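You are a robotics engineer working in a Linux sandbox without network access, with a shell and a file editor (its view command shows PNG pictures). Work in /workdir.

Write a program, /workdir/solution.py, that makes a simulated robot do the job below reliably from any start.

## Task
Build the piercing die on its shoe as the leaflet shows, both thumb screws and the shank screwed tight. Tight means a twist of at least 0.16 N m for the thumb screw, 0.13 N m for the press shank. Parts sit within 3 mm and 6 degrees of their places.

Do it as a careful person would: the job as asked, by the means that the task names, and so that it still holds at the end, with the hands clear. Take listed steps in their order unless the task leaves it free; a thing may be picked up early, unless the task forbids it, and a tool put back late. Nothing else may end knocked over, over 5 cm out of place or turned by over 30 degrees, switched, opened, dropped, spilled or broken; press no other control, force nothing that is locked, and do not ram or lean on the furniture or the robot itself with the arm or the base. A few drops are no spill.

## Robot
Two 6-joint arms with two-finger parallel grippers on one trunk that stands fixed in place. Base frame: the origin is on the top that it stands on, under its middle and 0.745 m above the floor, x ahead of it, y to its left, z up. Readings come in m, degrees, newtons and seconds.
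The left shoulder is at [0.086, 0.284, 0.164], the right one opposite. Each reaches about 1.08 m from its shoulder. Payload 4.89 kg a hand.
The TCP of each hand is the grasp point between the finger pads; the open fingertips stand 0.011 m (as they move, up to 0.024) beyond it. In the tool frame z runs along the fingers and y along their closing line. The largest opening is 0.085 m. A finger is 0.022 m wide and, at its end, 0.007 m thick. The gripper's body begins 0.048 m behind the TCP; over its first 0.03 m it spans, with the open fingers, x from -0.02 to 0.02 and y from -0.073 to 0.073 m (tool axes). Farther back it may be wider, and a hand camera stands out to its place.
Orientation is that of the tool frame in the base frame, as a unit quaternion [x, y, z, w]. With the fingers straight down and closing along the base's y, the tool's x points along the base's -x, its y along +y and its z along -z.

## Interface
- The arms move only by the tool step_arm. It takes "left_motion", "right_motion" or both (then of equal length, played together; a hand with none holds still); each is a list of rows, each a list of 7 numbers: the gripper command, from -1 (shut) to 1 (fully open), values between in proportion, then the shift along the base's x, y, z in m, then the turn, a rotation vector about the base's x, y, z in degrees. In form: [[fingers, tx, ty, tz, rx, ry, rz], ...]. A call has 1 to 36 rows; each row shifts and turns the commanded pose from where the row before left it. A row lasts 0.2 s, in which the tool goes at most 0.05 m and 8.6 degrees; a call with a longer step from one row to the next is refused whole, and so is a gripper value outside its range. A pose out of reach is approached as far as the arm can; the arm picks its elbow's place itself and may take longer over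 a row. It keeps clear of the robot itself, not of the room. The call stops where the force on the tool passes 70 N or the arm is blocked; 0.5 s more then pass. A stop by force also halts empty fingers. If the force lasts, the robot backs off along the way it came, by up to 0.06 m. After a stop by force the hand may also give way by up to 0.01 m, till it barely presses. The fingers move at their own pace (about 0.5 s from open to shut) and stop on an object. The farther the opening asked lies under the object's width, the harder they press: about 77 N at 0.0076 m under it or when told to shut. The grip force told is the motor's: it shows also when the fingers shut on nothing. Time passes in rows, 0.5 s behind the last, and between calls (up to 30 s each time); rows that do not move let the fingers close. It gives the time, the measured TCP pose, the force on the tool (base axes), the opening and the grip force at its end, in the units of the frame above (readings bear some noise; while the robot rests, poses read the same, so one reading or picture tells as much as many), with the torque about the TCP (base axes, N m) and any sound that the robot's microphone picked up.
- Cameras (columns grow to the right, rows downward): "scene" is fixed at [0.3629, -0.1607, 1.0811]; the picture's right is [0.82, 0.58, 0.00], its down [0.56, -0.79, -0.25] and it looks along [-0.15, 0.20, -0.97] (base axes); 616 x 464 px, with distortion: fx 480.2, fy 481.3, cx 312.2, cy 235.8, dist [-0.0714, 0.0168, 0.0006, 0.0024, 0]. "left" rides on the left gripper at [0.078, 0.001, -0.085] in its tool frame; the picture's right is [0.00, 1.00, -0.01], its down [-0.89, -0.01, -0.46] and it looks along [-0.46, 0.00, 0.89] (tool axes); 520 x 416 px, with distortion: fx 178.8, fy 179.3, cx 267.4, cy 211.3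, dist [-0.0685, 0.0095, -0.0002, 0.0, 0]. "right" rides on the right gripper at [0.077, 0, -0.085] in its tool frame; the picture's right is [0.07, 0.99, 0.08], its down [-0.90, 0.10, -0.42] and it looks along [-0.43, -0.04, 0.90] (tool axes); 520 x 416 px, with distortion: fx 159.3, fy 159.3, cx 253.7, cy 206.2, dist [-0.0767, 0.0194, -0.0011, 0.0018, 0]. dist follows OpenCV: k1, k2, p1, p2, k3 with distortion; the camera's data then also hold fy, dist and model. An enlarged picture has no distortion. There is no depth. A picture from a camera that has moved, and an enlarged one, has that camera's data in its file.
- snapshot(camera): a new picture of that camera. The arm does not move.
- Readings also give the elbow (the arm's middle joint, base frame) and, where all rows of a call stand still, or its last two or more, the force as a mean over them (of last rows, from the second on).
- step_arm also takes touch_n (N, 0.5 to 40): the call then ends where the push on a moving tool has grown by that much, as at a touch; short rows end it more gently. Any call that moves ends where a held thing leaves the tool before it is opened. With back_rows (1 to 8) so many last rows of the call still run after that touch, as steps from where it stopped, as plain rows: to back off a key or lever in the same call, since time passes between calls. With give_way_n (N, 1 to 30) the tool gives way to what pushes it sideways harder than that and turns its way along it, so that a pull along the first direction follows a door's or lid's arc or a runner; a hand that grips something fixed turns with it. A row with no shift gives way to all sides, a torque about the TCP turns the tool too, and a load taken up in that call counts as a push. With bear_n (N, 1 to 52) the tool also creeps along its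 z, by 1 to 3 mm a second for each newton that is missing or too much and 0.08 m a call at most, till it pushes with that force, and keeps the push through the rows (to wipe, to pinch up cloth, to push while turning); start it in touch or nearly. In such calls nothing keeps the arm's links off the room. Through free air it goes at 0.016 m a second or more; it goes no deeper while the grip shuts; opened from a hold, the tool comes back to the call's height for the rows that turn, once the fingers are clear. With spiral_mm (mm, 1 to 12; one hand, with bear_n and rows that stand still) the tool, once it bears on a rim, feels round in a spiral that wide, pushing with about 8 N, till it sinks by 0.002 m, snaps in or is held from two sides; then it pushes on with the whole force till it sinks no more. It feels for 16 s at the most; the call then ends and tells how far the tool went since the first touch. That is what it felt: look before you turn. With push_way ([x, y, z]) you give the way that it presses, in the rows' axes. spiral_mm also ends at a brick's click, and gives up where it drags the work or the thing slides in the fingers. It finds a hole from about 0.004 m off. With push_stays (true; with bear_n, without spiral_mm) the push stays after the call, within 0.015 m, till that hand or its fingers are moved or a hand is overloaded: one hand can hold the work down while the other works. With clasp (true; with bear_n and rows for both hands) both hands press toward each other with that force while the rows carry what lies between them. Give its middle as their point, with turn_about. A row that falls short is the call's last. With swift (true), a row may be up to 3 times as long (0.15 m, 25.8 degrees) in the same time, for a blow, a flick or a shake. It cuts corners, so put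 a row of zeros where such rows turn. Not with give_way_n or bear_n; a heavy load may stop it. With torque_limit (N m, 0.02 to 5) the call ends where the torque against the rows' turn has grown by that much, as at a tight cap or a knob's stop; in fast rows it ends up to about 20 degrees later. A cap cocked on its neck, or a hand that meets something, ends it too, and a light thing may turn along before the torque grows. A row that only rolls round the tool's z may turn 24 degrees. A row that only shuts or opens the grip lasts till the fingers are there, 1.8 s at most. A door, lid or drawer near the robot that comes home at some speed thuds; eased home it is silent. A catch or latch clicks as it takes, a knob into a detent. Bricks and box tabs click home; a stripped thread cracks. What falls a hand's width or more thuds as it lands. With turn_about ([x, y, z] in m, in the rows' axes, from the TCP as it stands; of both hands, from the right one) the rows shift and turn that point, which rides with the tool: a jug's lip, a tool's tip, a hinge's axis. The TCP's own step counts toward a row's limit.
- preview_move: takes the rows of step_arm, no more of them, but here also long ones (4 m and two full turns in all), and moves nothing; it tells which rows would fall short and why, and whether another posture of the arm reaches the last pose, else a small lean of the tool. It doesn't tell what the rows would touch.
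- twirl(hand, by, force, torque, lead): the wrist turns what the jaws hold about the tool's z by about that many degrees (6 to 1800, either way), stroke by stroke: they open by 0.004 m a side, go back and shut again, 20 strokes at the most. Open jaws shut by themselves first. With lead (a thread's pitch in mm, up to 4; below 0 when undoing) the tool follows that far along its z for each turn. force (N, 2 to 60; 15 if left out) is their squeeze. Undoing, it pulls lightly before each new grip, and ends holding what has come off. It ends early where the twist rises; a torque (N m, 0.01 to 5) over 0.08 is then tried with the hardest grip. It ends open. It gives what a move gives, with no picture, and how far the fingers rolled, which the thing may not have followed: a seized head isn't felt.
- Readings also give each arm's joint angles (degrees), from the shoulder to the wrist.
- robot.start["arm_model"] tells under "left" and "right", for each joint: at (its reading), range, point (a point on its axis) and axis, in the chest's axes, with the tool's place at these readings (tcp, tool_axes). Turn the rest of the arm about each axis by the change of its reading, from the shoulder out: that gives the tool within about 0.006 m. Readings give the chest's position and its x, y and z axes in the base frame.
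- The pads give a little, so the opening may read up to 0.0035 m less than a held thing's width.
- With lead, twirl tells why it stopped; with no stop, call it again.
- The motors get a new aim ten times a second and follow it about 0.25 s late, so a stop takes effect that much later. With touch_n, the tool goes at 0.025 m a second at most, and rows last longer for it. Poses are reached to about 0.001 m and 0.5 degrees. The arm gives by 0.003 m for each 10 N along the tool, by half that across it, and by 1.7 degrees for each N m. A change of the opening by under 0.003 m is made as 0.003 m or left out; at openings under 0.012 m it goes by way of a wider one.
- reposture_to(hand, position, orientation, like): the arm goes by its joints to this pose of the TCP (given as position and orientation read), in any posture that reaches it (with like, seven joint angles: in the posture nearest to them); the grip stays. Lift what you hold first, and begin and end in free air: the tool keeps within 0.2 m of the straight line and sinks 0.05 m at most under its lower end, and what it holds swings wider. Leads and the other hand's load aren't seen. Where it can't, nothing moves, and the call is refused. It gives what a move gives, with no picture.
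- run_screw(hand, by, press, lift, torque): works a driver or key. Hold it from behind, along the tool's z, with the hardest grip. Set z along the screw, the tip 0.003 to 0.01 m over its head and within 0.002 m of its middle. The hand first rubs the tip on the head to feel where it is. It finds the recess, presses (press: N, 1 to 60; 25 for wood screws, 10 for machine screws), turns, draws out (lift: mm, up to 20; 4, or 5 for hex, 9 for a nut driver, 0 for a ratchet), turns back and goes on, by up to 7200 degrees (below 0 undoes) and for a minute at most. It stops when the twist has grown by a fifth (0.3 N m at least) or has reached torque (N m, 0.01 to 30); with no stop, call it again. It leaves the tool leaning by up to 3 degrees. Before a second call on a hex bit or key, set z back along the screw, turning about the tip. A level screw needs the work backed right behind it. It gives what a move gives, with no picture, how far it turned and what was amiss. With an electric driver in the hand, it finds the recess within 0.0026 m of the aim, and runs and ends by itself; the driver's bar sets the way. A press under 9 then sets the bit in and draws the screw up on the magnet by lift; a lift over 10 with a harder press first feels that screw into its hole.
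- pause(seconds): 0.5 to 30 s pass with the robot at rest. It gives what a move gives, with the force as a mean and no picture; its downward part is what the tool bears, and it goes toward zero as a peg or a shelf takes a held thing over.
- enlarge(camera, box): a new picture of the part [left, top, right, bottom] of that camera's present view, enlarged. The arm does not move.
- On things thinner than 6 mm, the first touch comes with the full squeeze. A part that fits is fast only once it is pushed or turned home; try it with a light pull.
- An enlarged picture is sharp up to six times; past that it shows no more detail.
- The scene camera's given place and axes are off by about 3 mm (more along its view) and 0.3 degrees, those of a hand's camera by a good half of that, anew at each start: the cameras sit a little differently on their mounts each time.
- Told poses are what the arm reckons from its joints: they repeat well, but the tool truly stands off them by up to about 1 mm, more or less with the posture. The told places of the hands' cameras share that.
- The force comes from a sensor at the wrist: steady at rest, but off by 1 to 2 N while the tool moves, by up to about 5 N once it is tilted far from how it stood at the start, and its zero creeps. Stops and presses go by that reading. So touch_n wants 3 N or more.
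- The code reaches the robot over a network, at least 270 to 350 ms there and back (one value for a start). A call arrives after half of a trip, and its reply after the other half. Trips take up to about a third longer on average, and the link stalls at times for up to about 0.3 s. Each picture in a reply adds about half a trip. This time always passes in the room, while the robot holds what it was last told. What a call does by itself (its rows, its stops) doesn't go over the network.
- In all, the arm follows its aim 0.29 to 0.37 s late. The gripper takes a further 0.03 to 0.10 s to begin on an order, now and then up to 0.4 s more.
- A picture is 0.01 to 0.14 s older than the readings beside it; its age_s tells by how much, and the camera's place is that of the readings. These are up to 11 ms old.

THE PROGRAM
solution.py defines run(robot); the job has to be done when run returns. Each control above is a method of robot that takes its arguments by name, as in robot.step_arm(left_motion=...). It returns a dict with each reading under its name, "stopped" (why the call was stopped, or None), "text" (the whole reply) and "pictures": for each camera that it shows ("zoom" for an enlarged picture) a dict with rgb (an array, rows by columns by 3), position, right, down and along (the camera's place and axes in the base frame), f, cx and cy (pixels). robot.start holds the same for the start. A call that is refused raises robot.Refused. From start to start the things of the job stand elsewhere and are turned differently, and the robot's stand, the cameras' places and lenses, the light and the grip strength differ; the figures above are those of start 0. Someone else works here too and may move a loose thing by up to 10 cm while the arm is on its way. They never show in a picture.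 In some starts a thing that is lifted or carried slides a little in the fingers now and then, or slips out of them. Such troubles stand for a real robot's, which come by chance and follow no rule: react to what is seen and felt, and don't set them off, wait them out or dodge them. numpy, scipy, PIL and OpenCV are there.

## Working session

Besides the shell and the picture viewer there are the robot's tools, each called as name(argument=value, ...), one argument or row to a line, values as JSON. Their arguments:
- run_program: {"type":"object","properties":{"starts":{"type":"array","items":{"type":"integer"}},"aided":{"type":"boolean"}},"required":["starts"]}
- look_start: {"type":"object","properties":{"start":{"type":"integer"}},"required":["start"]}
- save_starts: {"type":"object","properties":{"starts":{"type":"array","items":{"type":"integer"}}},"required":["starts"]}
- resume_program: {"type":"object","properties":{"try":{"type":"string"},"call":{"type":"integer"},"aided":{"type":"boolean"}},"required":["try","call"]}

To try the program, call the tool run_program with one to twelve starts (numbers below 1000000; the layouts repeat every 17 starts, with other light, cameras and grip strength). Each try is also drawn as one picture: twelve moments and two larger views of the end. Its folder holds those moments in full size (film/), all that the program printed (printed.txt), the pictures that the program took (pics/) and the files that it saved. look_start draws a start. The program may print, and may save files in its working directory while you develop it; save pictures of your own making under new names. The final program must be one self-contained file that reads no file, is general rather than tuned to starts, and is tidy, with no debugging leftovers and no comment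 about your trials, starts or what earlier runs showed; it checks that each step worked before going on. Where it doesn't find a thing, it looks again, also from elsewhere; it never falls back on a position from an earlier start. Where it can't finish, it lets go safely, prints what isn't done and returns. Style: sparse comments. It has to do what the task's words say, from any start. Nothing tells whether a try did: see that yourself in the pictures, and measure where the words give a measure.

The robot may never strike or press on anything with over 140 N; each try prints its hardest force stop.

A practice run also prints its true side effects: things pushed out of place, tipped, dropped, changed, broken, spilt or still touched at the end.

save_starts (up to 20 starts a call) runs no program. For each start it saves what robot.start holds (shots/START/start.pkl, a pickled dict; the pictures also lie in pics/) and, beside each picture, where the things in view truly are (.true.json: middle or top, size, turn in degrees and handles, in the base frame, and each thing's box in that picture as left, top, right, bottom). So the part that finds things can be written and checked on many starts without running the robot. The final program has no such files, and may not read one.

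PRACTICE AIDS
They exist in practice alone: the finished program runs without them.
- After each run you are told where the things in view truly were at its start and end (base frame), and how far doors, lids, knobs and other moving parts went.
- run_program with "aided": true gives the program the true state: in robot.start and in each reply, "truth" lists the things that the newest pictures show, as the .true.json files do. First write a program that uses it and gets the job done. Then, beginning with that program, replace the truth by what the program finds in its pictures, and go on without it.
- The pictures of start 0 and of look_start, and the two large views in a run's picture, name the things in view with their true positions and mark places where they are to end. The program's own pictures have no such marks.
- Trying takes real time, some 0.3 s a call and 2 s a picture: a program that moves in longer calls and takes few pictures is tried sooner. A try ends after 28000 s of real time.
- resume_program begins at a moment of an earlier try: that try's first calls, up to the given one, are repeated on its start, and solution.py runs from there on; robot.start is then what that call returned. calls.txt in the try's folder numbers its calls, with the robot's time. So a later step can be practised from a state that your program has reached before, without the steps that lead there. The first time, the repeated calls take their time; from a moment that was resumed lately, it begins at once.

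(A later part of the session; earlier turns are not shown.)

```bash
cd /workdir && sed -n 261,500p dev/src/c_find.py
```

```text
            return Thing(thing.kind, p[:3], turn(p[3]))

        spread = [0.003, 0.003, rise, 2.0 if thing.kind.length else 0.001]
        p, support = fit(views, lambda p, _: self.edges(moved(p)), [*thing.top, thing.yaw], spread, bands)
        return moved(p), support

    def find_near(self, views, thing, reach, rise=0.0002):
        """The thing as the pictures show it within `reach` of where it should be, or None."""
        yaws = thing.yaw + np.arange(-6, 6.1, 1.5) if thing.kind.length else None
        score, found, _ = self.search(views, thing.kind, thing.top[2], thing.top[:2] - reach, thing.top[:2] + reach, yaws)[0]
        if score < 0.35:
            return None
        found, support = self.refine(views, found, rise)
        return found if support > 0.3 else None

    def find_built(self, view, plate):
        """A built-in plate, by the edges that no other part hides and by the shank's top; None if it isn't seen."""
        edges, above = self.edges(plate), [t for t in self.built if t.top[2] > plate.top[2] + 0.003]
        for thing in above:
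            sight = view.place - edges[:, :3]
            passing = edges[:, :3] + np.linspace(0, thing.top[2] - plate.top[2], 5)[:, None, None] * sight / sight[:, 2:]
            edges = edges[~self.covers(thing, passing[..., :2]).any(0)]
        shanks = [self.edges(Thing(SHANK, np.r_[plate.top[:2], t.top[2]])) for t in above if t.kind is SHANK]
        model = np.vstack([edges] + shanks) - np.r_[plate.top, 0, 0, 0]

        def moved(p, _=None):
            return placed(model, plate.top + (p[0], p[1], 0), turn(p[2]))

        steps = np.arange(-4.8, 4.9, 0.8)
        options = np.array([(x / 1000, y / 1000, yaw) for x in steps for y in steps for yaw in steps])
        best = options[edge_scores(view, np.array([moved(p) for p in options]), 1.5).argmax()]
        p, support = fit([view], moved, best, [0.001, 0.001, 1], (0.001, 0.0005))
        return Thing(plate.kind, plate.top + (p[0], p[1], 0), turn(p[2]) @ plate.axes) if support > 0.3 else None

    def find_askew(self, view, tool, held):
        """A held part as its stem shows it, since a short head may sit askew between the pads."""
        edges, head = visible_edges(held.kind, held.local(tool.local(view.place)) / self.mm), sections(held.kind)[0][2]
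        stem, rolls, pivot = edges[edges[:, 2] < -head - 1], np.arange(-10, 10.1, 0.5), -UP * head / 2 * self.mm
        if len(stem) < 12:
            return held
        spins = Rotation.from_rotvec(np.outer(rolls, (1, 0, 0)), degrees=True).as_matrix()
        options = [Thing(held.kind, held.at(pivot - spin @ pivot), held.axes @ spin) for spin in spins]
        stems = np.array([placed(stem, tool.at(t.top), tool.axes @ t.axes, self.mm) for t in options])
        return options[(edge_scores(view, stems, 1) - 0.012 * np.abs(rolls)).argmax()]

    def find_held(self, view, tool, held, doubt):
        """A held part in the tool frame; it counts as slid where that fits the picture better by over `doubt`."""
        model = placed(visible_edges(held.kind, held.local(tool.local(view.place)) / self.mm), 0, held.axes, self.mm)

        def slid(p, _=None):
            return placed(model, tool.at(held.at(p[:3])), tool.axes @ pitched(p[3]))

        tilts = np.linspace(-16, 16, 2 * int(max(held.kind.length / 2, held.kind.height) / 8) + 1)
        options = np.array([(x, 0, z, t) for x in np.arange(-7, 7.1) / 1000 for z in np.arange(-14, 4.1) / 1000 for t in tilts])
        scores = edge_scores(view, np.array([slid(p) for p in options]), max(0.0004 / view.pixel(tool.at(held.top)), 1))
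        scores -= 0.04 * np.linalg.norm(options / [0.002, 1, 0.012, 4], axis=1)  # a part slides downward, if at all
        if scores.max() < scores[np.linalg.norm(options / [0.002, 1, 0.003, 4], axis=1) < 0.65].max() + doubt:
            return held
        p = fit([view], slid, options[scores.argmax()], [0.0005, 0.0003, 0.001, 1], (0.001, 0.0005, 0.0003))[0]
        return Thing(held.kind, held.at(p[:3] * [1, 0, 1]), pitched(p[3]) @ held.axes)

    def trace(self, views, guess, spread=(0.004, 0.004, 0.005, 7, 7, 7)):
        """Fits a part that may lie anyhow; `spread` is how far it may stray and turn. Its trust tells how well it fits."""
        kind, random = guess.kind, np.random.default_rng(0)
        centre = np.r_[0, 0, -kind.height / 2, 0, 0, 0]
        spread = np.array(spread) * np.r_[1, 1, 1, 50 / np.maximum([50, kind.length, kind.length], max(kind.height, 50))]

        def models(changes, view):
            axes = Rotation.from_rotvec(changes[:, 3:], degrees=True).as_matrix() @ guess.axes
            edges = ((shown[view] - centre).reshape(-1, 3) @ axes.transpose(0, 2, 1)).reshape(len(axes), -1, 6)
            edges[..., :3] = edges[..., :3] * self.mm + self.middle(guess) + changes[:, None, :3]
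            return edges

        def scores(changes, blur):
            return np.sort([edge_scores(v, models(changes, v), max(round(blur / v.pixel(guess.top)), 1)) for v in views], axis=0)

        for share in (1, 1, 0.6, 0.4, 0.25, 0.15, 0.08):
            shown = {view: visible_edges(kind, guess.local(view.place) / self.mm) for view in views}
            changes = random.normal(size=(150, 6)) * spread * share * np.linspace(0, 1, 150)[:, None] ** 0.5
            changes[:, 3:] = changes[:, 3:] @ turn(guess.yaw).T
            quality = np.average(scores(changes, 0.0012 * share), 0, np.r_[0.5, np.ones(len(views) - 1)])
            best = changes[quality.argmax()]
            axes = Rotation.from_rotvec(best[3:], degrees=True).as_matrix() @ guess.axes
            guess = Thing(kind, self.middle(guess) + best[:3] - axes @ centre[:3] * self.mm, axes, quality.max(), fallen=True)
        guess = squared(guess)
        face = guess.at(face_points(kind, guess.tilt)[:, :3] * self.mm)
        tints = [likeness(kind.colour, sample(v.log, v.project(face)[None]) - self.white).mean() for v in views]
        guess.trust *= ramp(np.median(tints), 0.15, 0.6)
        return guess

    def fade_known(self, views):
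        """Plays down the edges of known things, which could be taken for those of a fallen part."""
        for view, thing in product(views, sorted(self.things(), key=lambda t: t.top[2])):
            kind, face, faded = thing.kind, corners(thing.kind), 0.35
            if kind.length and kind is not CLAMP:
                areas = [(face + 2 * np.sign(face), faded), (face - 2 * np.sign(face), 1)]
            else:
                areas = [(surface(kind) * [1.1, 1.1, 1], faded)]
            for points, worth in areas + [(circle(x, y, radius + 2, -depth)[:, :3], faded) for x, y, radius, depth in kind.rims]:
                view.paint(view.worth, thing.at(points * self.mm), worth)

    def is_possible(self, thing):
        """Whether a part could be there, where nothing else is."""
        if thing.kind in RACKED and thing.tilt < 12 and abs(thing.top[2] - self.rest_height(thing.kind)) < 0.004:
            points = thing.top[None]
        else:
            points = thing.at(-UP * thing.kind.height * self.mm * np.array([[0.1], [0.5], [0.9]]))
        for other in self.things():
            depth = other.top[2] - points[:, 2]
            if (self.covers(other, points[:, :2], -0.004) & (depth > 0.003) & (depth < other.kind.height * self.mm)).any():
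                return False
        return self.skin(thing)[:, 2].min() > self.level - 0.004

    def find_fallen(self, views, kind, xy, reach):
        """Where an unknown part may be about xy, likeliest first: upright, head down or lying, on whatever is there."""
        def look(z, supports, tilt=0, **options):
            def over(places):
                return np.any([self.covers(t, places, 0.03 + kind.length * self.mm) for t in supports], axis=0) | (not supports)

            matches = self.search(views, kind, z, xy - reach, xy + reach, count=6, allowed=over, tilt=tilt, **options)
            return [thing for score, thing, _ in matches if score > 0.15 and self.is_possible(thing)][:3]

        plates = [t for t in self.loose if t.kind.length]
        levels = [(self.level, []), (self.rest_height(RACK), self.racks + plates), (self.shoe.top[2], [self.shoe] + plates)]
        levels += [(t.top[2], [t]) for t in self.built if t.kind.length][-2:]
        guesses = look(self.rest_height(kind), self.racks) if kind in RACKED else []
        for z, supports in levels:
            guesses += look(z + kind.height * self.mm, supports)
            if kind.stem:
                guesses += look(z + sections(kind)[0][2] * self.mm, supports, 180)
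            if not kind.length:
                yaws = np.arange(0, 360 if kind.stem else 180, min(500 / kind.height, 12))
                guesses += look(z + kind.width * self.mm / 2, supports, lying_tilt(kind), yaws=yaws, step=kind.width * self.mm / 14)
        found = [self.trace(views, guess, (0.002, 0.002, 0.001, 1.5, 1.5, 7)) for guess in guesses]
        return sorted((t for t in found if t.trust > 0.25 and self.is_possible(t)), key=lambda t: -t.trust)

    def pin_down(self, views, guess):
        """A fallen part as close pictures show it near the guess, or None."""
        kind = guess.kind
        guesses = self.find_fallen(views, kind, self.middle(guess)[:2], kind.height * self.mm / 2 + 0.015)[:4] + [guess]
        if not kind.length:
            guesses += [self.turned(thing, turn(angle) @ pitched(0 if thing.lying else min(800 / kind.height, 35)))
                        for thing in guesses for angle in (0, 90, 180, 270)]
        found = [self.trace(views, self.trace(views, thing)) for thing in guesses]
        best = max((t for t in found if t.trust > 0.33 and self.is_possible(t)), key=lambda t: t.trust, default=None)
        if best and not kind.length and np.sin(np.radians(best.tilt)) * kind.height < 3:
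            best.axes = pitched(180 * (best.tilt > 90))
        elif best and not kind.length and abs(best.tilt - lying_tilt(kind)) * kind.height < 200:
            best = self.turned(best, turn(best.yaw) @ pitched(lying_tilt(kind)) @ best.axes.T)
        return self.flipped(best) if best and best.tilt > 135 and not kind.stem else best

    def find_again(self, view, thing):
        """A loose part as the hand sees it from just above, or None."""
        if not thing.fallen:
            return self.find_near([view], thing, 0.006, 0.001 if thing.kind in ON_STAND else 0.0001)
        if thing.kind.length and thing.lying:  # just stood on its end
            return thing
        found = self.trace([view], thing, (0.002, 0.002, 0, 0, 0, 3))
        return found if found.trust > 0.3 else None

    def is_upside_down(self, view, thing):
        """The punch plate has lettering on top, and the top plate has pockets underneath."""
        if thing.kind is PUNCH_PLATE:
            letters = thing.at(np.array([(x, y, 0) for x in range(-8, 9) for y in (-16, -13, 13, 16)]) * self.mm)
            return np.linalg.norm(sample(view.fields(1), view.project(letters)[None]), axis=2).mean() < 0.15
        pockets = placed(np.vstack([circle(x, 0, 8) for x in (-PUNCH_X, PUNCH_X)]), thing.top, thing.axes, self.mm)
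        return thing.kind is TOP_PLATE and edge_scores(view, pockets[None], 1)[0] > 0.4

    def open_bench(self, xy):
        local = (xy - self.shoe.top[:2]) @ self.shoe.axes[:2, :2]
        free = (local[..., 1] > -0.25) & (np.linalg.norm(xy, axis=-1) > 0.058)
        for base in BASES.values():
            free &= np.linalg.norm(xy - base, axis=-1) > 0.085
        for thing in [self.shoe] + self.racks:
            free &= ~self.covers(thing, xy)
        return free

    def merged(self, views, low, high, old, matches):
        """What the matches show, and of the old things those that the pictures cannot show."""
        things = [t for t in old if not self.in_view(views, t, low, high)]
        for score, match, _ in matches:
            known = any(t.kind is match.kind and np.linalg.norm(match.top - t.top) < 0.004 for t in old)
            if score > (0.35 if known or match.kind in RACKED else 0.48) and self.misses(match) < 2:
                thing = self.refine(views, match, 0.001 if match.kind.length else 0.0002, (0.002, 0.001))[0]
                shown = np.any([v.sees(self.edges(thing)[:, :3]) for v in views], axis=0).mean()
                thing.trust = (score + 0.15 * known) * shown
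                things.append(thing)
        kept = []
        for thing in sorted(things, key=lambda t: (not t.kind.length, -t.trust)):
            if not any(self.covers(k, thing.top[:2], 0.011 if k.kind in RACKED else 0.003) for k in kept):
                kept.append(thing)
        return kept

    def rack_load(self, views, low, high, rack, kinds):
        slots, matches = rack.at(self.SLOTS * self.mm)[:, :2], []
        for kind in kinds:
            def in_slot(xy):
                return np.linalg.norm(xy[..., None, :] - slots, axis=-1).min(-1) < 0.003 + 0.1 * kind.height * self.mm

            matches += self.search(views, kind, self.rest_height(kind), rack.top[:2] - 0.08, rack.top[:2] + 0.08,
                                   count=self.needed(kind), allowed=in_slot)
        return self.merged(views, low, high, [t for t in self.loose if t.kind in kinds and self.covers(rack, t.top[:2])], matches)

    def update(self, views, low, high):
        """Brings the racks and the loose parts up to date, as far as the pictures show this area."""
        old, self.racks = self.racks, []
        matches = self.search(views, RACK, self.rest_height(RACK), low, high, count=2, allowed=self.open_bench)
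        self.racks = self.merged(views, low, high, old, matches)[:2]
        matches = [match for kind in KIT if kind not in RACKED and self.needed(kind) for match in
                   self.search(views, kind, self.rest_height(kind), low, high, count=self.needed(kind) + 1, allowed=self.open_bench)]
        old = [t for t in self.loose if not any(self.covers(rack, t.top[:2]) for rack in self.racks)]
        loose = self.merged(views, low, high, old, matches)
        loose = [t for t in loose if t.kind.length or not any(p.kind.length and self.covers(p, t.top[:2]) for p in loose)]
        for rack in self.racks:
            loads = [self.rack_load(views, low, high, rack, kinds) for kinds in RACK_LOADS]
            loose += max(loads, key=lambda load: sum(t.trust for t in load))
        self.loose = loose

    def notice(self, view, xy, reach):
        """Adds parts that have newly turned up within `reach` of xy; returns whether there are any."""
        def vacant(places):
            return self.open_bench(places) & ~np.any([self.covers(t, places, 0.008) for t in self.things()], axis=0)

        matches = [self.search([view], kind, self.rest_height(kind), xy - reach, xy + reach, allowed=vacant)[0]
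                   for kind in (BUTTON, RING, SPRING) if self.needed(kind)]
        new = [thing for score, thing, _ in matches if score > 0.6]
        self.loose += new
        return bool(new)

    def in_view(self, views, thing, low, high):
        inside = (thing.top[:2] > low).all() and (thing.top[:2] < high).all()
        rim = thing.at(outline(thing.kind)[:, :3] * self.mm * 1.15)
        return inside and any(v.sees(rim).all() and unit(v.place - thing.top)[2] > 0.8 for v in views)
```

```bash
cd /workdir && cat dev/src/d_arm.py dev/src/e_move.py
```

```text
# ---------------------------------------------------------------- arms

BASES = {"right": np.array([0.06, -0.42]), "left": np.array([0.06, 0.42])}
SHOULDER_Z, UPPER_ARM, FOREARM, WRIST, SIDE_OFFSET, HAND = 0.164, 0.427, 0.392, 0.1, 0.134, 0.242
DOWN = np.diag([-1.0, 1.0, -1.0])
WIDEST = 0.085
SQUEEZE = 0.009  # the opening asked lies this far under a part's width


def tip_reach(opening):
    """How far the fingertips stand beyond the TCP."""
    return 0.024 - 0.053 * (1 - np.sqrt(1 - (opening / 0.114 - 0.087) ** 2))


def hand_boxes(opening):
    """Fingers, body and (last) camera as boxes (low, high) in the tool frame."""
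    tip, y = tip_reach(opening), opening / 2
    fingers = [((-0.011, y, tip - 0.012), (0.011, y + 0.008, tip)),
               ((-0.011, y, tip - 0.038), (0.011, y + 0.014, tip - 0.012)),
               ((-0.02, y + 0.004, -0.048), (0.02, y + 0.034, tip - 0.038))]
    mirrored = [((a[0], -b[1], a[2]), (b[0], -a[1], b[2])) for a, b in fingers]
    body = [((-0.02, -0.073, -0.08), (0.02, 0.073, -0.048)), ((-0.04, -0.045, -0.2), (0.04, 0.045, -0.07))]
    return np.array(fingers + mirrored + body + [((0.04, -0.025, -0.13), (0.105, 0.025, -0.068))])


def box_corners(box):
    return np.array([[box[i][0], box[j][1], box[k][2]] for i in (0, 1) for j in (0, 1) for k in (0, 1)])


def tool_axes(pose):
    """A pose is [x, y, z, yaw, pitch]: fingers down, turned by yaw, then pitched about the closing line."""
    return turn(pose[3]) @ DOWN @ pitched(pose[4])


def hand_gap(pose, opening, points, load=None):
    """The least distance from the hand and the box of its load to the points; below 0 where they lie inside."""
    local = (points[np.linalg.norm(points[:, :2] - pose[:2], axis=1) < 0.17] - pose[:3]) @ tool_axes(pose)
    if not len(local):
        return 0.1
    boxes = hand_boxes(opening) if load is None else np.vstack([hand_boxes(opening), [load]])
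    outside = np.maximum(boxes[:, 0] - local[:, None], local[:, None] - boxes[:, 1])
    return float((np.linalg.norm(np.maximum(outside, 0), axis=2) + np.minimum(outside.max(2), 0)).min())


def lowest(pose, boxes):
    return pose[2] + (boxes * tool_axes(pose)[2]).min(1).sum(1).min()


def side_gap(pose, opening, points):
    """The hand's distance from those points that reach up to it."""
    return hand_gap(pose, opening, points[points[:, 2] > lowest(pose, hand_boxes(opening)) - 0.0005])


class Arm:
    def __init__(self, robot, name, readings):
        self.robot, self.name, self.readings = robot, name, readings
        self.base = BASES[name]
        self.side = 1 if name == "right" else -1
        self.asked = WIDEST
        self.held = None  # in the tool frame
        self.fix = np.zeros(6)
        self.tare = np.zeros(3)
        self.lens = robot.start["pictures"][name]
        self.eye = (self.lens["position"] - self.position) @ self.axes
        self.eye_axes = np.array([self.lens[k] for k in ("right", "down", "along")]) @ self.axes

    def reading(self, what):
        return np.array(self.readings[f"{self.name}_{what}"], float)

    @property
    def position(self):
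        return self.reading("position")

    @property
    def axes(self):
        return Rotation.from_quat(self.reading("orientation")).as_matrix()

    @property
    def tool(self):
        return Thing(None, self.position, self.axes)

    @property
    def opening(self):
        return float(self.reading("opening"))

    @property
    def pose(self):
        joints, axes = self.reading("joint angles"), self.axes
        rough = self.side * (joints[0] - joints[6])
        yaw = rough + wrap(np.degrees(np.arctan2(-axes[0, 1], axes[1, 1])) - rough)
        return np.r_[self.position, yaw, np.degrees(np.arcsin(axes[2, 0]))]

    def call(self, control, **arguments):
        reply = getattr(self.robot, control)(**arguments)
        self.readings.update({k: v for k, v in reply.items() if k.startswith(("left_", "right_"))})
        if self.held and self.opening < self.asked + SQUEEZE - 0.0045:
            name, self.held = self.held.kind.name, None
            raise Slipped(f"the {name} slipped out of the fingers")
        return reply

    # Polar poses are [bearing, distance, z, yaw, pitch] about the arm's base; bearings grow toward the other arm.
    def polar(self, pose):
        x, y = pose[:2] - self.base
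        return np.r_[np.degrees(np.arctan2(self.side * y, x)), np.hypot(x, y), pose[2:]]

    def cartesian(self, polar):
        a = np.radians(polar[0])
        return np.r_[self.base + polar[1] * np.array([np.cos(a), self.side * np.sin(a)]), polar[2:]]

    def facing(self, swing, reach, z):
        """The pose with the first joint at `swing` and the last one centred."""
        bearing = swing + np.degrees(np.arctan2(SIDE_OFFSET, reach))
        return self.cartesian([bearing, np.hypot(reach, SIDE_OFFSET), z, self.side * swing, 0])

    def posture(self, pose):
        """The wrist's reach, points along the upper arm and points along the wrist's links; None if out of reach."""
        along = tool_axes(pose)[:, 2]
        centre = pose[:3] - HAND * along
        bearing, distance, z = self.polar(centre)
        if distance <= SIDE_OFFSET:
            return None
        swing = bearing - np.degrees(np.arcsin(SIDE_OFFSET / distance))
        ahead, aside, _ = (turn(self.side * swing) * [1, self.side, 1]).T
        reach = np.sqrt(distance**2 - SIDE_OFFSET**2)
        wrist = np.array([reach, z - SHOULDER_Z]) - WRIST * unit(np.array([-along[2], along @ ahead]))
        span = np.linalg.norm(wrist)
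        if not 0.12 < span < UPPER_ARM + FOREARM - 0.004:
            return None
        lean = np.arctan2(*wrist) - np.arccos((UPPER_ARM**2 + span**2 - FOREARM**2) / (2 * UPPER_ARM * span))
        shoulder = np.r_[self.base, SHOULDER_Z] + 0.14 * aside
        upper = UPPER_ARM * (np.sin(lean) * ahead + np.cos(lean) * UP)
        forearm_end = np.r_[self.base, SHOULDER_Z + wrist[1]] + wrist[0] * ahead
        joints = np.array([centre + 0.1 * along, centre, forearm_end + SIDE_OFFSET * aside, forearm_end])
        return reach, np.linspace(shoulder, shoulder + upper, 9), np.vstack(np.linspace(joints[:-1], joints[1:], 3)[1:])

    def trace(self, waypoints):
        """Poses a row apart along arcs about the base."""
        poses = []
        for a, b in zip(waypoints, waypoints[1:]):
            a, b = self.polar(a), self.polar(b)
            d = np.abs(b - a)
            length = np.linalg.norm([np.radians(d[0]) * max(a[1], b[1]), d[1], d[2]])
            count = int(np.ceil(max(length / (0.02 if self.held else 0.04), d[0] / 8, np.hypot(d[3], d[4]) / 8) - 0.01))
            poses += [self.cartesian(a + (b - a) * (i + 1) / count) for i in range(count)]
        return poses or [waypoints[-1]]

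    def row(self, shift=(0, 0, 0), spin=(0, 0, 0)):
        return [float(v) for v in (2 * np.clip(self.asked / WIDEST, 0, 1) - 1, *shift, *spin)]

    def rows(self, poses, split=True):
        rows, position, axes = [], self.position, self.axes
        for pose in poses:
            shift = pose[:3] - position
            spin = Rotation.from_matrix(tool_axes(pose) @ axes.T).as_rotvec(degrees=True)
            count = int(max(np.linalg.norm(shift) / 0.048, np.linalg.norm(spin) / 8.5)) + 1 if split else 1
            rows += [self.row(shift / count, spin / count)] * count
            position, axes = pose[:3], tool_axes(pose)
        return rows

    def play(self, rows, **options):
        """Runs the rows; returns why they were stopped, or None."""
        for i in range(0, len(rows), 36):
            stopped = self.call("step_arm", **{f"{self.name}_motion": rows[i:i + 36]}, **options)["stopped"]
            if stopped:
                return stopped
        return None

    def can_follow(self, poses):
        chosen = np.unique(np.linspace(0, len(poses) - 1, 36).round().astype(int))
        rows = self.rows([poses[i] for i in chosen], split=False)
        return "fall short" not in self.robot.preview_move(**{f"{self.name}_motion": rows})["text"]

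    def follow(self, poses):
        stopped = self.play(self.rows(poses) + [self.row()])
        if stopped or np.linalg.norm(self.position - poses[-1][:3]) > 0.005:
            raise Trouble(f"the {self.name} arm did not arrive ({stopped or 'it fell short'})")

    def settle(self, pose, point=(0, 0, 0.03)):
        """Trims the pose until this point of the tool frame stands where it should."""
        for _ in range(6):
            spin = Rotation.from_matrix(tool_axes(pose) @ self.axes.T).as_rotvec(degrees=True)
            miss = pose[:3] - self.position + (tool_axes(pose) - self.axes) @ point
            if np.linalg.norm(miss) > 0.003 or np.abs(spin).max() > 0.5:
                self.follow(self.trace([self.pose, pose]))
            elif np.linalg.norm(miss * [1, 1, 0.4]) > 0.0005:
                self.play([self.row(0.7 * miss), self.row()])
            else:
                break
        self.tare = self.reading("force")

    def slide(self, rise, pace=0.005, **options):
        count = int(abs(rise) / pace) + 1
        return self.play([self.row(UP * rise / count)] * count, **options)

    def back_off(self, height):
        """Rises straight to this height, also where the arm has been bent by a push."""
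        for _ in range(3):
            if height - self.position[2] > 0.0015:
                self.slide(height - self.position[2], 0.012)

    def bear(self, force, give=0.00015, **options):
        """Pushes down, and yields by `give` for each newton that pushes the tool sideways."""
        aside = np.clip((self.reading("force") - self.tare) * [give, give, 0], -0.003, 0.003) * (not options)
        self.play([self.row(aside / 2)] * 2 + [self.row()] * 5, bear_n=force, push_way=[0, 0, -1], **options)

    def jaws(self, opening):
        self.asked, self.held = opening, None
        self.play([self.row()] * 2)

    def grip(self, width):
        """Shuts on a part; returns whether the fingers found its width."""
        self.jaws(width - SQUEEZE)
        return -0.004 < self.opening - width < 0.0015

    def look(self, points):
        """An enlarged picture of these points from the hand's camera."""
        lens, axes = self.lens, self.axes
        local = ((points - self.position) @ axes - self.eye) @ self.eye_axes.T
        local = np.column_stack([np.clip(local[:, :2] / np.maximum(local[:, 2:], 0.01), -1.5, 1.5), np.ones(len(local))])
        matrix = np.array([[lens["f"], 0, lens["cx"]], [0, lens.get("fy", lens["f"]), lens["cy"]], [0, 0, 1]])
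        pixels = cv2.projectPoints(local, np.zeros(3), np.zeros(3), matrix, np.array(lens.get("dist", np.zeros(5)), float))[0][:, 0]
        size = np.array(lens["rgb"].shape[1::-1])
        low, high = np.clip(pixels.min(0), 0, size), np.clip(pixels.max(0), 0, size)
        half = size * np.clip(((high - low) / size).max(), 0.2, 1) / 2
        middle = np.clip((low + high) / 2, half, size - half)
        box = [int(round(v)) for v in (*(middle - half), *(middle + half))]
        picture = self.robot.enlarge(camera=self.name, box=box)["pictures"]["zoom"]
        boxes = hand_boxes(self.opening)[:-1] + [[-0.0007], [0.0007]]
        hulls = [self.position + np.maximum(box_corners(b), [-1, -1, -0.085]) @ axes.T for b in boxes]
        return View(picture, self.fix, hulls)


def around(point, radius):
    return circle(point[0], point[1], radius, point[2], 12)[:, :3]


# ---------------------------------------------------------------- getting about

WALL_BEHIND_SHOE = 0.394  # as far back as an elbow's axis may go
FLASK = np.array([-0.55, 0.39])  # in the shoe's frame
LEAFLET_BOARD = np.array([(x, 0.27 + 0.4 * z, z) for x in np.arange(-0.25, 0.26, 0.02) for z in np.arange(0.04, 0.3, 0.02)])
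POST_BEARING = 76  # beyond this bearing the camera post is in the way


def column(centre, radius, top):
    return np.vstack([circle(*centre, radius, z, 36)[:, :3] for z in np.arange(0, top, 0.02)])


ROBOT_BODY = np.vstack([column((0, 0), 0.056, 0.11), column((0, 0), 0.03, 0.5)] + [column(b, 0.068, 0.24) for b in BASES.values()])


class Mover:
    """Moves one arm at a time over the bench while the other stands folded upright."""

    def __init__(self, robot, bench):
        readings = dict(robot.start)
        self.arms = [Arm(robot, name, readings) for name in ("right", "left")]
        self.bench = bench
        self.folded = {}
        self.stops = []  # where the working hand has last been

    @property
    def working(self):
        return min(self.arms, key=lambda arm: arm in self.folded)

    def other(self, arm):
        return self.arms[arm is self.arms[0]]

    def obstacles(self, without=None):
        return np.vstack([self.bench.skin(t) for t in self.bench.things() if t is not without] + [np.zeros((0, 3))])

    def fixtures(self):
        return np.vstack([ROBOT_BODY, self.bench.shoe.at(LEAFLET_BOARD)]) if self.bench.shoe else ROBOT_BODY

    def sweep_is_clear(self, arm, start, end):
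        """Whether the low shoulder housing passes the tall parts between these angles of the first joint."""
        points = self.obstacles()
        for point in points[points[:, 2] > 0.094]:
            bearing, distance, _ = arm.polar(point)
            if distance < 0.215 and min(start, end) + 68 < bearing < max(start, end) + 112:
                return False
        return True

    def wrist_room(self, arm, pose):
        """The wrist comes down among the parts only where the hand is pitched far."""
        posture = abs(pose[4]) > 25 and arm.posture(pose)
        return cdist(posture[2], np.vstack([self.obstacles(), self.fixtures()])).min() - 0.066 if posture else 1

    def arm_room(self, arm, pose):
        """The least room that the arm's links have in this pose."""
        posture, shoe = arm.posture(pose), self.bench.shoe
        if posture is None:
            return -1
        reach, upper, _ = posture
        if shoe is None:
            return min(reach - 0.201, upper[-1, 0] + 0.134)
        local = shoe.local(upper)
        flask = np.linalg.norm(local[upper[:, 2] < 0.36, :2] - FLASK, axis=1).min() - 0.121
        return min(reach - 0.201, self.wrist_room(arm, pose), WALL_BEHIND_SHOE - local[-1, 1], flask)

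    def arm_is_clear(self, arm, pose):
        return self.arm_room(arm, pose) > 0.004

    def way_for(self, arm, xy):
        """The best angle of the other arm's first joint for work at xy, and the room that it leaves."""
        idle = self.other(arm)
        now = self.folded.get(idle, 20)
        options = [(swing, np.linalg.norm(idle.cartesian([swing + 90, 0.14]) - xy))
                   for swing in (now, 45, -160) if swing == now or self.sweep_is_clear(idle, now, swing)]
        return max(options, key=lambda option: min(option[1], 0.26))

    def fold(self, arm):
        if arm not in self.folded:
            self.travel(arm, arm.facing(20, 0.42, max(arm.position[2], 0.3)))
            arm.follow(arm.trace([arm.pose, arm.facing(20, 0.38, 0.58), arm.facing(20, 0.16, 0.7)]))
            self.folded[arm], self.stops = 20, []

    def swing(self, arm, angle):
        if self.folded[arm] != angle:
            arm.follow(arm.trace([arm.pose, arm.facing(angle, 0.16, 0.7)]))
            self.folded[arm] = angle

    def bring_in(self, arm, xy):
        """Makes this arm the working one, with room at xy."""
        idle = self.other(arm)
        self.fold(idle)
        angle = self.way_for(arm, xy)[0]
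        if angle != self.folded[idle] and np.linalg.norm(arm.position[:2] - idle.base) < 0.45:
            self.travel(arm, arm.facing(25, 0.42, 0.23))
        self.swing(idle, angle)
        if arm in self.folded:
            self.swing(arm, 20)
            arm.follow(arm.trace([arm.pose, arm.facing(20, 0.38, 0.58), arm.facing(25, 0.42, 0.3)]))
            del self.folded[arm]

    def routes(self, arm, start, goal):
        """Ways to the goal that rise, cross above the parts and around the post, and sink."""
        def gates(pose):
            bearing, distance = arm.polar(pose)[:2]
            if bearing < POST_BEARING + 3:
                return [pose]
            options = (0.33, 0.31, 0.29, 0.38) if distance < 0.42 else (distance + 0.03, distance + 0.09, distance - 0.04)
            return [pose] + [arm.cartesian([POST_BEARING, d, *pose[2:]]) for d in options]

        def gap(poses, z, points):
            return min(hand_gap(np.r_[p[:2], z, p[3:]], opening, points, load) for p in poses)

        def passes(poses, z):
            return gap(poses, z, points) > 0.015 and all(self.wrist_room(arm, np.r_[p[:2], z, p[3:]]) > spare for p in poses)

        bench, load, hang = self.bench, None, 0.025
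        if arm.held:
            skin = bench.skin(arm.held)
            load, hang = (skin.min(0), skin.max(0)), -min((skin @ tool_axes(pose)[2]).min() for pose in (start, goal))
        opening, points, fixtures = max(arm.asked, arm.opening), self.obstacles(), self.fixtures()
        low = min(start[2], goal[2])
        margin, spare = min(0.02, gap([start, goal], low, fixtures) - 0.002), np.clip(self.arm_room(arm, start) - 0.004, -0.04, 0)
        if bench.shoe:
            low = max(low, bench.level + SPRING.height * bench.mm + 0.012 + hang)
        turning_room = [tuple(np.r_[0.24, 0, pose[2:]] for pose in (start, goal))]
        for first, last in [(a, b) for a in gates(start) for b in gates(goal)] + turning_room:
            flat = [start] + arm.trace([start, first, last, goal])
            z = next((z for z in np.arange(low, 0.36, 0.01) if passes(flat, z)), max(low, 0.36))
            across = [np.r_[p[:2], max(p[2], z), p[3:]] for p in (start, first, last, goal)]
            poses = arm.trace([start] + across + [goal])
            if gap(flat, z, fixtures) > margin and all(self.arm_room(arm, p) > spare for p in poses):
                yield poses

    def travel(self, arm, goal):
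        if not self.try_travel(arm, goal):
            raise Trouble(f"the {arm.name} arm has no clear way")

    def try_travel(self, arm, goal, *onward):
        """Goes to the goal if there is a way to it and on to the further poses."""
        for poses in self.routes(arm, arm.pose, goal):
            if len(poses) + len(onward) < 3 or arm.can_follow(poses + list(onward)):
                self.stops = self.stops[-3:] + [arm.pose]
                arm.follow(poses)
                return True
        return self.back_out(arm) and self.try_travel(arm, goal, *onward)

    def back_out(self, arm):
        """Goes back to where it came from if the hand is hemmed in; returns whether it did."""
        while self.stops and not any(self.routes(arm, arm.pose, arm.facing(20, 0.42, 0.3))):
            stop = self.stops.pop()
            for poses in self.routes(arm, arm.pose, np.r_[stop[:2], 0.23, stop[3:]]):
                arm.follow(poses)
                return True
        return False

    def try_visit(self, arm, opening, goal, *onward):
        """The same with an empty hand, changing arms where need be."""
        if self.way_for(arm, goal[:2])[1] < 0.19 or not self.arm_is_clear(arm, goal):
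            return False
        self.bring_in(arm, goal[:2])
        if opening > arm.opening + 0.003 and hand_gap(arm.pose, opening, self.obstacles()) < 0.008:
            arm.back_off(arm.position[2] + 0.08)
        arm.asked = opening
        return self.try_travel(arm, goal, *onward)

    def yaws(self, arm, xy, given=None):
        """Tool yaws within the wrist's range at xy: any, or those along a given line."""
        bearing, distance, _ = arm.polar(np.r_[xy, 0])
        centre = arm.side * (bearing - np.degrees(np.arcsin(min(SIDE_OFFSET / distance, 1))))
        if given is None:
            return centre + np.arange(-150, 151, 10.0), centre
        offsets = wrap(given + np.array([0, 180]) - centre)
        return centre + offsets[np.abs(offsets) < 168], centre
```

```bash
cd /workdir && sed -n 1,330p dev/src/f_job.py
```

```text
# ---------------------------------------------------------------- the job


@dataclass(frozen=True)
class Seat:
    """Where a part ends, in drawing units in the shoe's frame."""

    kind: Kind
    x: float
    y: float
    top: float
    entry: float  # how far above this it meets its hole or pillar
    rest: float = 0  # how far above this it stays till it is pressed or screwed home
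    drop: float = 0  # how far above this it is let go, where the fingers have no room


def both(kind, x, top, entry, **more):
    return [Seat(kind, side * x, 0, top, entry, **more) for side in (-1, 1)]


PUNCH_PLATE_SEAT, TOP_PLATE_SEAT = Seat(PUNCH_PLATE, 0, 0, 74, 18), Seat(TOP_PLATE, 0, 0, 88, 10)
LEAFLET = [
    both(BUTTON, PUNCH_X, 12, 12, rest=9) + [Seat(PIN, x, y, 17.6, 12.4) for x, y in PIN_SEATS],
    both(PILLAR, PILLAR_X, 82, 26),
    both(RING, PILLAR_X, 18, 82, drop=5),
    [Seat(STRIPPER, 0, 0, 26, 64, drop=5)],
    both(SPRING, PILLAR_X, 64, 56),
    [PUNCH_PLATE_SEAT],
    both(PUNCH, PUNCH_X, 84, 52),
    [TOP_PLATE_SEAT],
    both(SCREW, SCREW_X, 108, 19.5, rest=5.5),
    [Seat(SHANK, 0, 0, 130, 8, rest=7)],
]
STEEPEST = 52  # the most that the hand is pitched
SEARCH_SPOTS = np.array([(0.25, 0), (0.25, 0.27), (0.25, -0.27), (0.03, 0.19), (0.03, -0.19)])


def raised(pose, rise):
    return pose + np.r_[0, 0, rise, 0, 0]


def hold_angle(up):
    """The pitch at which a held part stands upright; `up` is its axis in the tool frame. Held by its ends, it never does."""
    return 90 if abs(up[1]) > 0.7 else np.degrees(np.arctan2(up[0], -up[2]))


def grip_depth(kind):
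    return min(kind.grip, sections(kind)[0][2]) / 2


def grips(thing):
    """How a thing may be taken: the hand's turn against it, its pitch, its offset and how unsure that grip is."""
    kind = thing.kind
    if thing.tilt < 45:
        return [(0, pitch, (x, 0, 0), abs(x) / 4) for pitch in (0, -10, 10, -20, 20) for x in [0] + [-28, 28] * bool(kind.length)]
    if kind.length:
        return [(0, -45 if thing.lying else 45, (0, 0, 0), 0)]
    top, middle, foot = grip_depth(kind) - np.array([0, 0.5, 1]) * kind.height
    options = [(0, pitch, (0, 0, z), 0) for pitch in (0, -20, 20, 30, 40, 45) for z in [0] + [middle] * (kind is PILLAR)]
    if thing.lying:  # by one end, or end to end, for where it lies against something
        edge = sections(kind)[-1][0] + 6
        for shift in (0, -2.5, 2.5):
            options += [(0, 0, (0, shift, z), toll + abs(shift)) for z, toll in ((0, 1), (foot + 6, 2), (top + 5, 6), (foot - 5, 6))]
            options += [(90, 0, (0, y, middle + shift), abs(y) / 3 + abs(shift)) for y in (0, -7, 7, -edge, edge) if kind is not PILLAR]
    return options


def is_handy(held):
    """Whether a part can be built in as it is held."""
    hold = abs(hold_angle(held.axes[:, 2]))
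    return hold < 25 and abs(held.top[0]) < 0.04 if held.kind.length else hold < STEEPEST + 2


class Job:
    def __init__(self, robot):
        self.robot = robot
        self.bench = Bench()
        self.mover = Mover(robot, self.bench)
        self.shoe_for = {}
        self.deck = Thing(PUNCH_PLATE, np.zeros(3))  # how the uppermost plate lies in the shoe's frame
        self.taken = None  # the held part as it stood
        self.lost_at = SEARCH_SPOTS[0]
        self.failed_grips = []
        self.fitted = {}
        self.tight = set()

    # ---- getting to know the bench

    def find_shoe(self, arm):
        bench = self.bench
        for y, yaw in ((0, 60), (0.13, 60), (-0.13, 20), (0, -20)):
            if self.mover.try_visit(arm, WIDEST, np.r_[(0.2, y, 0.22) + 0.05 * turn(yaw)[:, 0], yaw, 0]):
                view = arm.look(around((0.18, y, 0.02), 0.18))
                score, shoe, scale = bench.search([view], SHOE, 0.025, (0.08, y - 0.1), (0.3, y + 0.1), np.arange(66, 115, 1.5),
                                                  np.arange(0.92, 1.09, 0.02), tinted=False)[0]
                if score > 0.55:
                    bench.shoe, bench.mm = shoe, bench.mm * scale
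                    return
        raise Trouble("the shoe was not found")

    def feel_shoe(self, arm):
        """The height of the shoe's top, by a light touch."""
        spot = self.bench.shoe.at(np.array([0, -36, 0]) * self.bench.mm)
        arm.asked = 0.0
        self.mover.travel(arm, np.r_[spot + UP * (tip_reach(0) + 0.018), arm.side * 90, 0])
        arm.jaws(0.0)
        if not arm.slide(-0.04, 0.001, touch_n=4):
            raise Trouble("the shoe was not felt")
        height = arm.position[2] - tip_reach(0)
        arm.slide(0.03, 0.02)
        arm.asked = WIDEST
        return height

    def calibrate(self, arm):
        """Measures the shoe and this hand's camera mount together, from views all round."""
        bench = self.bench
        self.mover.bring_in(arm, bench.shoe.top[:2])
        height = self.feel_shoe(arm)
        guess = Thing(SHOE, np.r_[bench.shoe.top[:2], height], bench.shoe.axes)
        model, views, marks = top_edges(SHOE), [], []
        for yaw, aside, rise in ((90, 0.02, 0.09), (150, 0.07, 0.17), (210, 0.03, 0.11), (30, 0.07, 0.11), (-50, 0.04, 0.13)):
            yaw *= arm.side
            self.mover.travel(arm, np.r_[guess.top + turn(yaw) @ (aside, 0, rise), yaw, 0])
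            view = arm.look(guess.at(corners(SHOE) * bench.mm * 1.2))
            score, shoe, scale = bench.search([view], SHOE, height, guess.top[:2] - 0.015, guess.top[:2] + 0.015,
                                              guess.yaw + np.arange(-2, 2.1), np.arange(0.94, 1.065, 0.012), tinted=False, step=0.001)[0]
            if score > 0.5:
                def flat(p, _=None):
                    return placed(model, (p[0], p[1], height), turn(p[2]), p[3])

                p = fit([view], flat, [*shoe.top[:2], shoe.yaw, bench.mm * scale], [0.003, 0.003, 2, 2e-5])[0]
                views.append(view)
                marks.append(view.project(flat(p)[::8, :3]))
        if len(views) < 4:
            raise Trouble(f"the {arm.name} camera did not see the shoe well enough")

        def joint(p, view):
            view.correct(p[4:])
            return placed(model, (p[0], p[1], height), turn(p[2]), p[3])

        def misses(change):
            seen = [view.project(joint(start + change * spread, view)[::8, :3]) for view in views]
            return np.r_[(np.array(seen) - marks).ravel(), change]

        start = np.r_[guess.top[:2], guess.yaw, bench.mm, np.zeros(6)]
        spread = np.array([0.02, 0.02, 5, 5e-5] + [0.002] * 3 + [0.004] * 3)
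        p = start + least_squares(misses, np.zeros(10)).x * spread
        p = fit(views, joint, p, spread, (0.001, 0.0006))[0]
        arm.fix, bench.mm = p[4:], p[3]
        bench.shoe = self.shoe_for[arm] = Thing(SHOE, np.r_[p[:2], height], turn(p[2]))
        face = bench.shoe.at(face_points(SHOE)[:, :3] * bench.mm)
        bench.white = np.median(np.vstack([sample(v.log, v.project(face)[None])[0][v.sees(face)] for v in views]), axis=0)

    def look_over(self, arm, xy, views, turned=0):
        """Looks down on the bench about xy, from as nearly above it as the arm gets."""
        yaw = arm.side * (90 + turned)
        for short in (0, 0.05, 0.1, 0.16):
            stand = xy + short * unit((0.3, 0.1 * arm.side) - xy) + 0.03 * turn(yaw)[:2, 0]
            if self.mover.try_visit(arm, WIDEST, np.r_[stand, 0.23, yaw, 0]):
                views.append(arm.look(around((*xy, 0.02), 0.18)))
                self.bench.update(views, xy - 0.19, xy + 0.19)
                return

    def views_of(self, point, radius, rise):
        """Pictures of the place about a point from up to three sides, all by one hand."""
        mover, xy, views = self.mover, point[:2], []
        points, fixtures = mover.obstacles(), mover.fixtures()
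        for arm in sorted(mover.arms, key=lambda arm: 0.25 * (arm in mover.folded) - arm.side * xy[1]):
            views, (yaws, centre) = [], mover.yaws(arm, xy)
            for short, yaw in product((0, 0.04, 0.08, 0.13), sorted(yaws[::3], key=lambda yaw: abs(yaw - centre))):
                pose = np.r_[xy + short * unit((0.3, 0) - xy) + 0.025 * turn(yaw)[:2, 0], point[2] + rise, yaw, 0]
                while hand_gap(pose, WIDEST, points) < 0.02:
                    pose[2] += 0.01
                eye = pose[:3] + tool_axes(pose) @ arm.eye
                new = len(views) < 3 and all(np.linalg.norm((eye - view.place)[:2]) > 0.07 for view in views)
                if new and hand_gap(pose, WIDEST, fixtures) > 0.03 and mover.try_visit(arm, WIDEST, pose):
                    views.append(arm.look(around(point, radius)))
            if len(views) > 1:
                break
        return views

    def survey(self, arm, turned=0):
        """Looks over the middle of the bench and the other arm's half of it; a turned survey goes farther out."""
        views = []
        for x, y in [(0.27, 0.04), (0.27, 0.29)] + [(0.32, 0.5)] * bool(turned) + [(0.05, 0.21)]:
            self.look_over(arm, np.array([x, arm.side * y]), views, turned)

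    def search_again(self):
        """Looks for missing parts from other places."""
        mover = self.mover
        for turned in (55, -45):
            for arm in (mover.working, mover.other(mover.working)):
                if self.bench.missing():
                    self.survey(arm, turned)

    def take_stock(self):
        for arm in sorted(self.mover.arms, key=lambda arm: -arm.polar(arm.position)[0]):
            self.mover.fold(arm)
        self.find_shoe(self.mover.arms[0])
        for arm in self.mover.arms:
            self.calibrate(arm)
            self.survey(arm)
        self.search_again()

    # ---- lost parts

    def close_views(self, thing):
        return self.views_of(self.bench.middle(thing), max(thing.kind.length, thing.kind.height) * self.bench.mm / 2 + 0.025, 0.12)

    def look_closely(self, guess):
        views = self.close_views(guess)
        self.bench.fade_known(views)
        return self.bench.pin_down(views, guess) if views else None

    def look_for(self, kind, xy):
        """Looks about xy for a part that may lie anyhow, and checks the likeliest places from close by."""
        def weight(thing):
            return thing.trust * 0.8 ** bench.misses(thing)

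        bench, checked, found = self.bench, [], []
        views = self.views_of(np.r_[xy, bench.level + 0.015], 0.16, 0.2)
        bench.update(views, xy - 0.19, xy + 0.19)
        bench.loose = [t for t in bench.loose if t.kind is not kind or t.fallen or t.trust > 0.72]
        if kind not in bench.missing() or not views:
            return
        bench.fade_known(views)
        for guess in sorted(bench.find_fallen(views, kind, xy, 0.19), key=weight, reverse=True):
            worth_it = len(checked) < 3 and weight(guess) > max([0.2] + [weight(t) - 0.1 for t in found])
            if worth_it and all(bench.apart(guess, t) > 0.03 for t in checked):
                checked.append(guess)
                found += filter(None, [self.look_closely(guess)])
        bench.loose += sorted((t for t in found if weight(t) > 0.33), key=weight)[-1:]

    def look_in_seat(self, seat):
        target = self.seat_for(self.mover.working, seat)
        views = self.close_views(target)
        if views and (thing := self.bench.trace(views, target, (0.0005, 0.0005, 0.003, 1, 1, 1))).trust > 0.55:
            self.bench.loose.append(thing)

    def restock(self, kind):
        """Looks for what is missing of a kind: where a part was lost, in its seats, then all over the bench."""
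        searches = [partial(self.look_for, kind, self.lost_at)]
        searches += [partial(self.look_in_seat, s) for seats in LEAFLET for s in seats if s.kind is kind and s not in self.fitted]
        searches += [self.search_again]
        searches += [partial(self.look_for, kind, xy) for xy in sorted(SEARCH_SPOTS, key=lambda xy: np.linalg.norm(xy - self.lost_at))]
        for search in searches:
            if kind in self.bench.missing():
                search()
        if not self.bench.stock(kind):
            raise Trouble(f"no {kind.name} was found")
        return self.bench.stock(kind)

    # ---- picking

    def as_gripped(self, thing, pose):
        """The thing and its width between the fingers; of two like ends, the one toward the hand counts as its top."""
        kind, mm, axes = thing.kind, self.bench.mm, tool_axes(pose)
        up = thing.axes[:, 2] @ axes
        if thing.lying and up[2] > 0 and not (kind.stem or kind.length):
            thing = self.bench.flipped(thing)
        depth = -thing.local(pose[:3] + 0.02 * axes[:, 2])[2] - 0.011
        width = next((2 * radius for radius, _, lower in sections(kind) if lower * mm > depth), kind.width)
        return thing, (kind.height if abs(up[1]) > 0.7 else width) * mm

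    def grip_pose(self, thing, yaw, pitch=0, offset=(0, 0, 0)):
        """The pose that takes a thing by its top, or so far off it; a fallen one goes between the pads' lowest corners."""
        kind, mm, pose = thing.kind, self.bench.mm, np.r_[thing.top, yaw, pitch]
        thing, width = self.as_gripped(thing, pose)
        axes = tool_axes(pose)
        if thing.tilt < 45:
            depth = (min(kind.grip, kind.height - 1.7) if thing.fallen else kind.grip) / 2
            point, up = thing.at((offset - UP * depth) * mm), thing.axes[:, 2] @ axes
            aside, overlap = 0, (depth * mm - 0.011 * abs(up[0])) / -up[2]
        else:
            point = thing.at((offset - UP * grip_depth(kind)) * mm)
            overlap = min((point[2] - self.bench.skin(thing)[:, 2].min() - 0.0012) / np.abs(axes[2]).sum(), 0.008)
            aside = np.sign(pitch) * (overlap - 0.011)
        return np.r_[point - axes @ (aside, 0, tip_reach(width) - overlap), yaw, pitch]

    def grasps(self, thing):
        """Ways to take the thing, as (cost, arm, pose, opening)."""
        kind, mover, xy = thing.kind, self.mover, thing.top[:2]
        points, fixtures = mover.obstacles(thing), mover.fixtures()
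        arms = [arm for arm in mover.arms if mover.way_for(arm, xy)[1] >= 0.19]
        for arm, (across, pitch, offset, toll) in product(arms, grips(thing)):
            yaws, centre = mover.yaws(arm, xy, thing.yaw + across if kind.length or 10 < thing.tilt < 170 else None)
            for pose in (self.grip_pose(thing, yaw, pitch, offset) for yaw in yaws):
                gripped, width = self.as_gripped(thing, pose)
                hold, opening = abs(hold_angle(gripped.axes[:, 2] @ tool_axes(pose))), width + (0.008 if thing.lying else 0.012)
                if hold > (140 if thing.overturned else 50):
                    continue
                if not all(mover.arm_is_clear(arm, raised(pose, rise)) for rise in (0, 0.04 + kind.height * self.bench.mm)):
                    continue
                gap = min(side_gap(raised(pose, rise), opening, points) for rise in (0.002 * thing.fallen, 0.02))
                room = min(hand_gap(raised(pose, rise), opening, fixtures) for rise in (0, 0.06))
                if gap > 0.0005 and room > 0:
                    failures = sum((np.abs(pose - failed) < (0.01, 0.01, 0.01, 25, 15)).all() for failed in self.failed_grips)
                    cramped = not mover.arm_is_clear(arm, np.r_[pose[:2], 0.17, pose[3:]])
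                    cost = toll + np.hypot(pose[4], hold) / 7 + abs(pose[3] - centre) / 300 + 1.5 * (arm in mover.folded)
                    cost += 5 * (failures + int(cramped) + (hold > STEEPEST) + ramp(room, 0.045, 0) ** 2) + 6 * ramp(gap, 0.012, 0) ** 2
                    yield cost, arm, pose, opening

    def hover_over(self, things):
        """Brings a hand above one of the things, first any that may be in the way; returns it, the arm and the grip pose."""
        def order(option):
            cost, *_, thing = option
            return not (thing.fallen or self.bench.covers(self.bench.shoe, thing.top[:2])), cost

        tries = Counter()
        for _, arm, pose, opening, thing in sorted(((*grasp, thing) for thing in things for grasp in self.grasps(thing)), key=order):
            key = thing, arm, pose[3] // 60, pose[4]
            tries[key] += 1
            if tries[key] < 3 and self.mover.try_visit(arm, opening, raised(pose, thing.kind.grip * self.bench.mm + 0.025), pose):
                return thing, arm, pose
        self.lost_at = things[0].top[:2]
        self.bench.doubt(things[0])
        if things[0].trust > 0.5:
            self.drag_out(things[0])
        raise Trouble(f"no hand can get at the {things[0].kind.name}")

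    def drag_out(self, thing):
        """Draws a part into the open, with the shut fingertips on top of it."""
        mover, kind, mm = self.mover, thing.kind, self.bench.mm
        skin, points = self.bench.skin(thing), np.vstack([mover.obstacles(), mover.fixtures()])
        walls = KDTree(points[points[:, 2] > skin[:, 2].min() + 0.012, :2])
        ways = circle(0, 0, 0.04, count=24)[:, :3] * [1, 0.3 if thing.lying else 1, 0] @ turn(thing.yaw).T  # sideways it would roll
        way = max(ways, key=lambda way: sum(np.minimum(walls.query((skin + share * way)[:, :2])[0], 0.04).mean() for share in (0.3, 1)))
        options = []
        for arm, x in product(mover.arms, {0, -0.4 * kind.length, 0.4 * kind.length}):
            xy = thing.at(np.array([x, 0, -grip_depth(kind)]) * mm)[:2]
```

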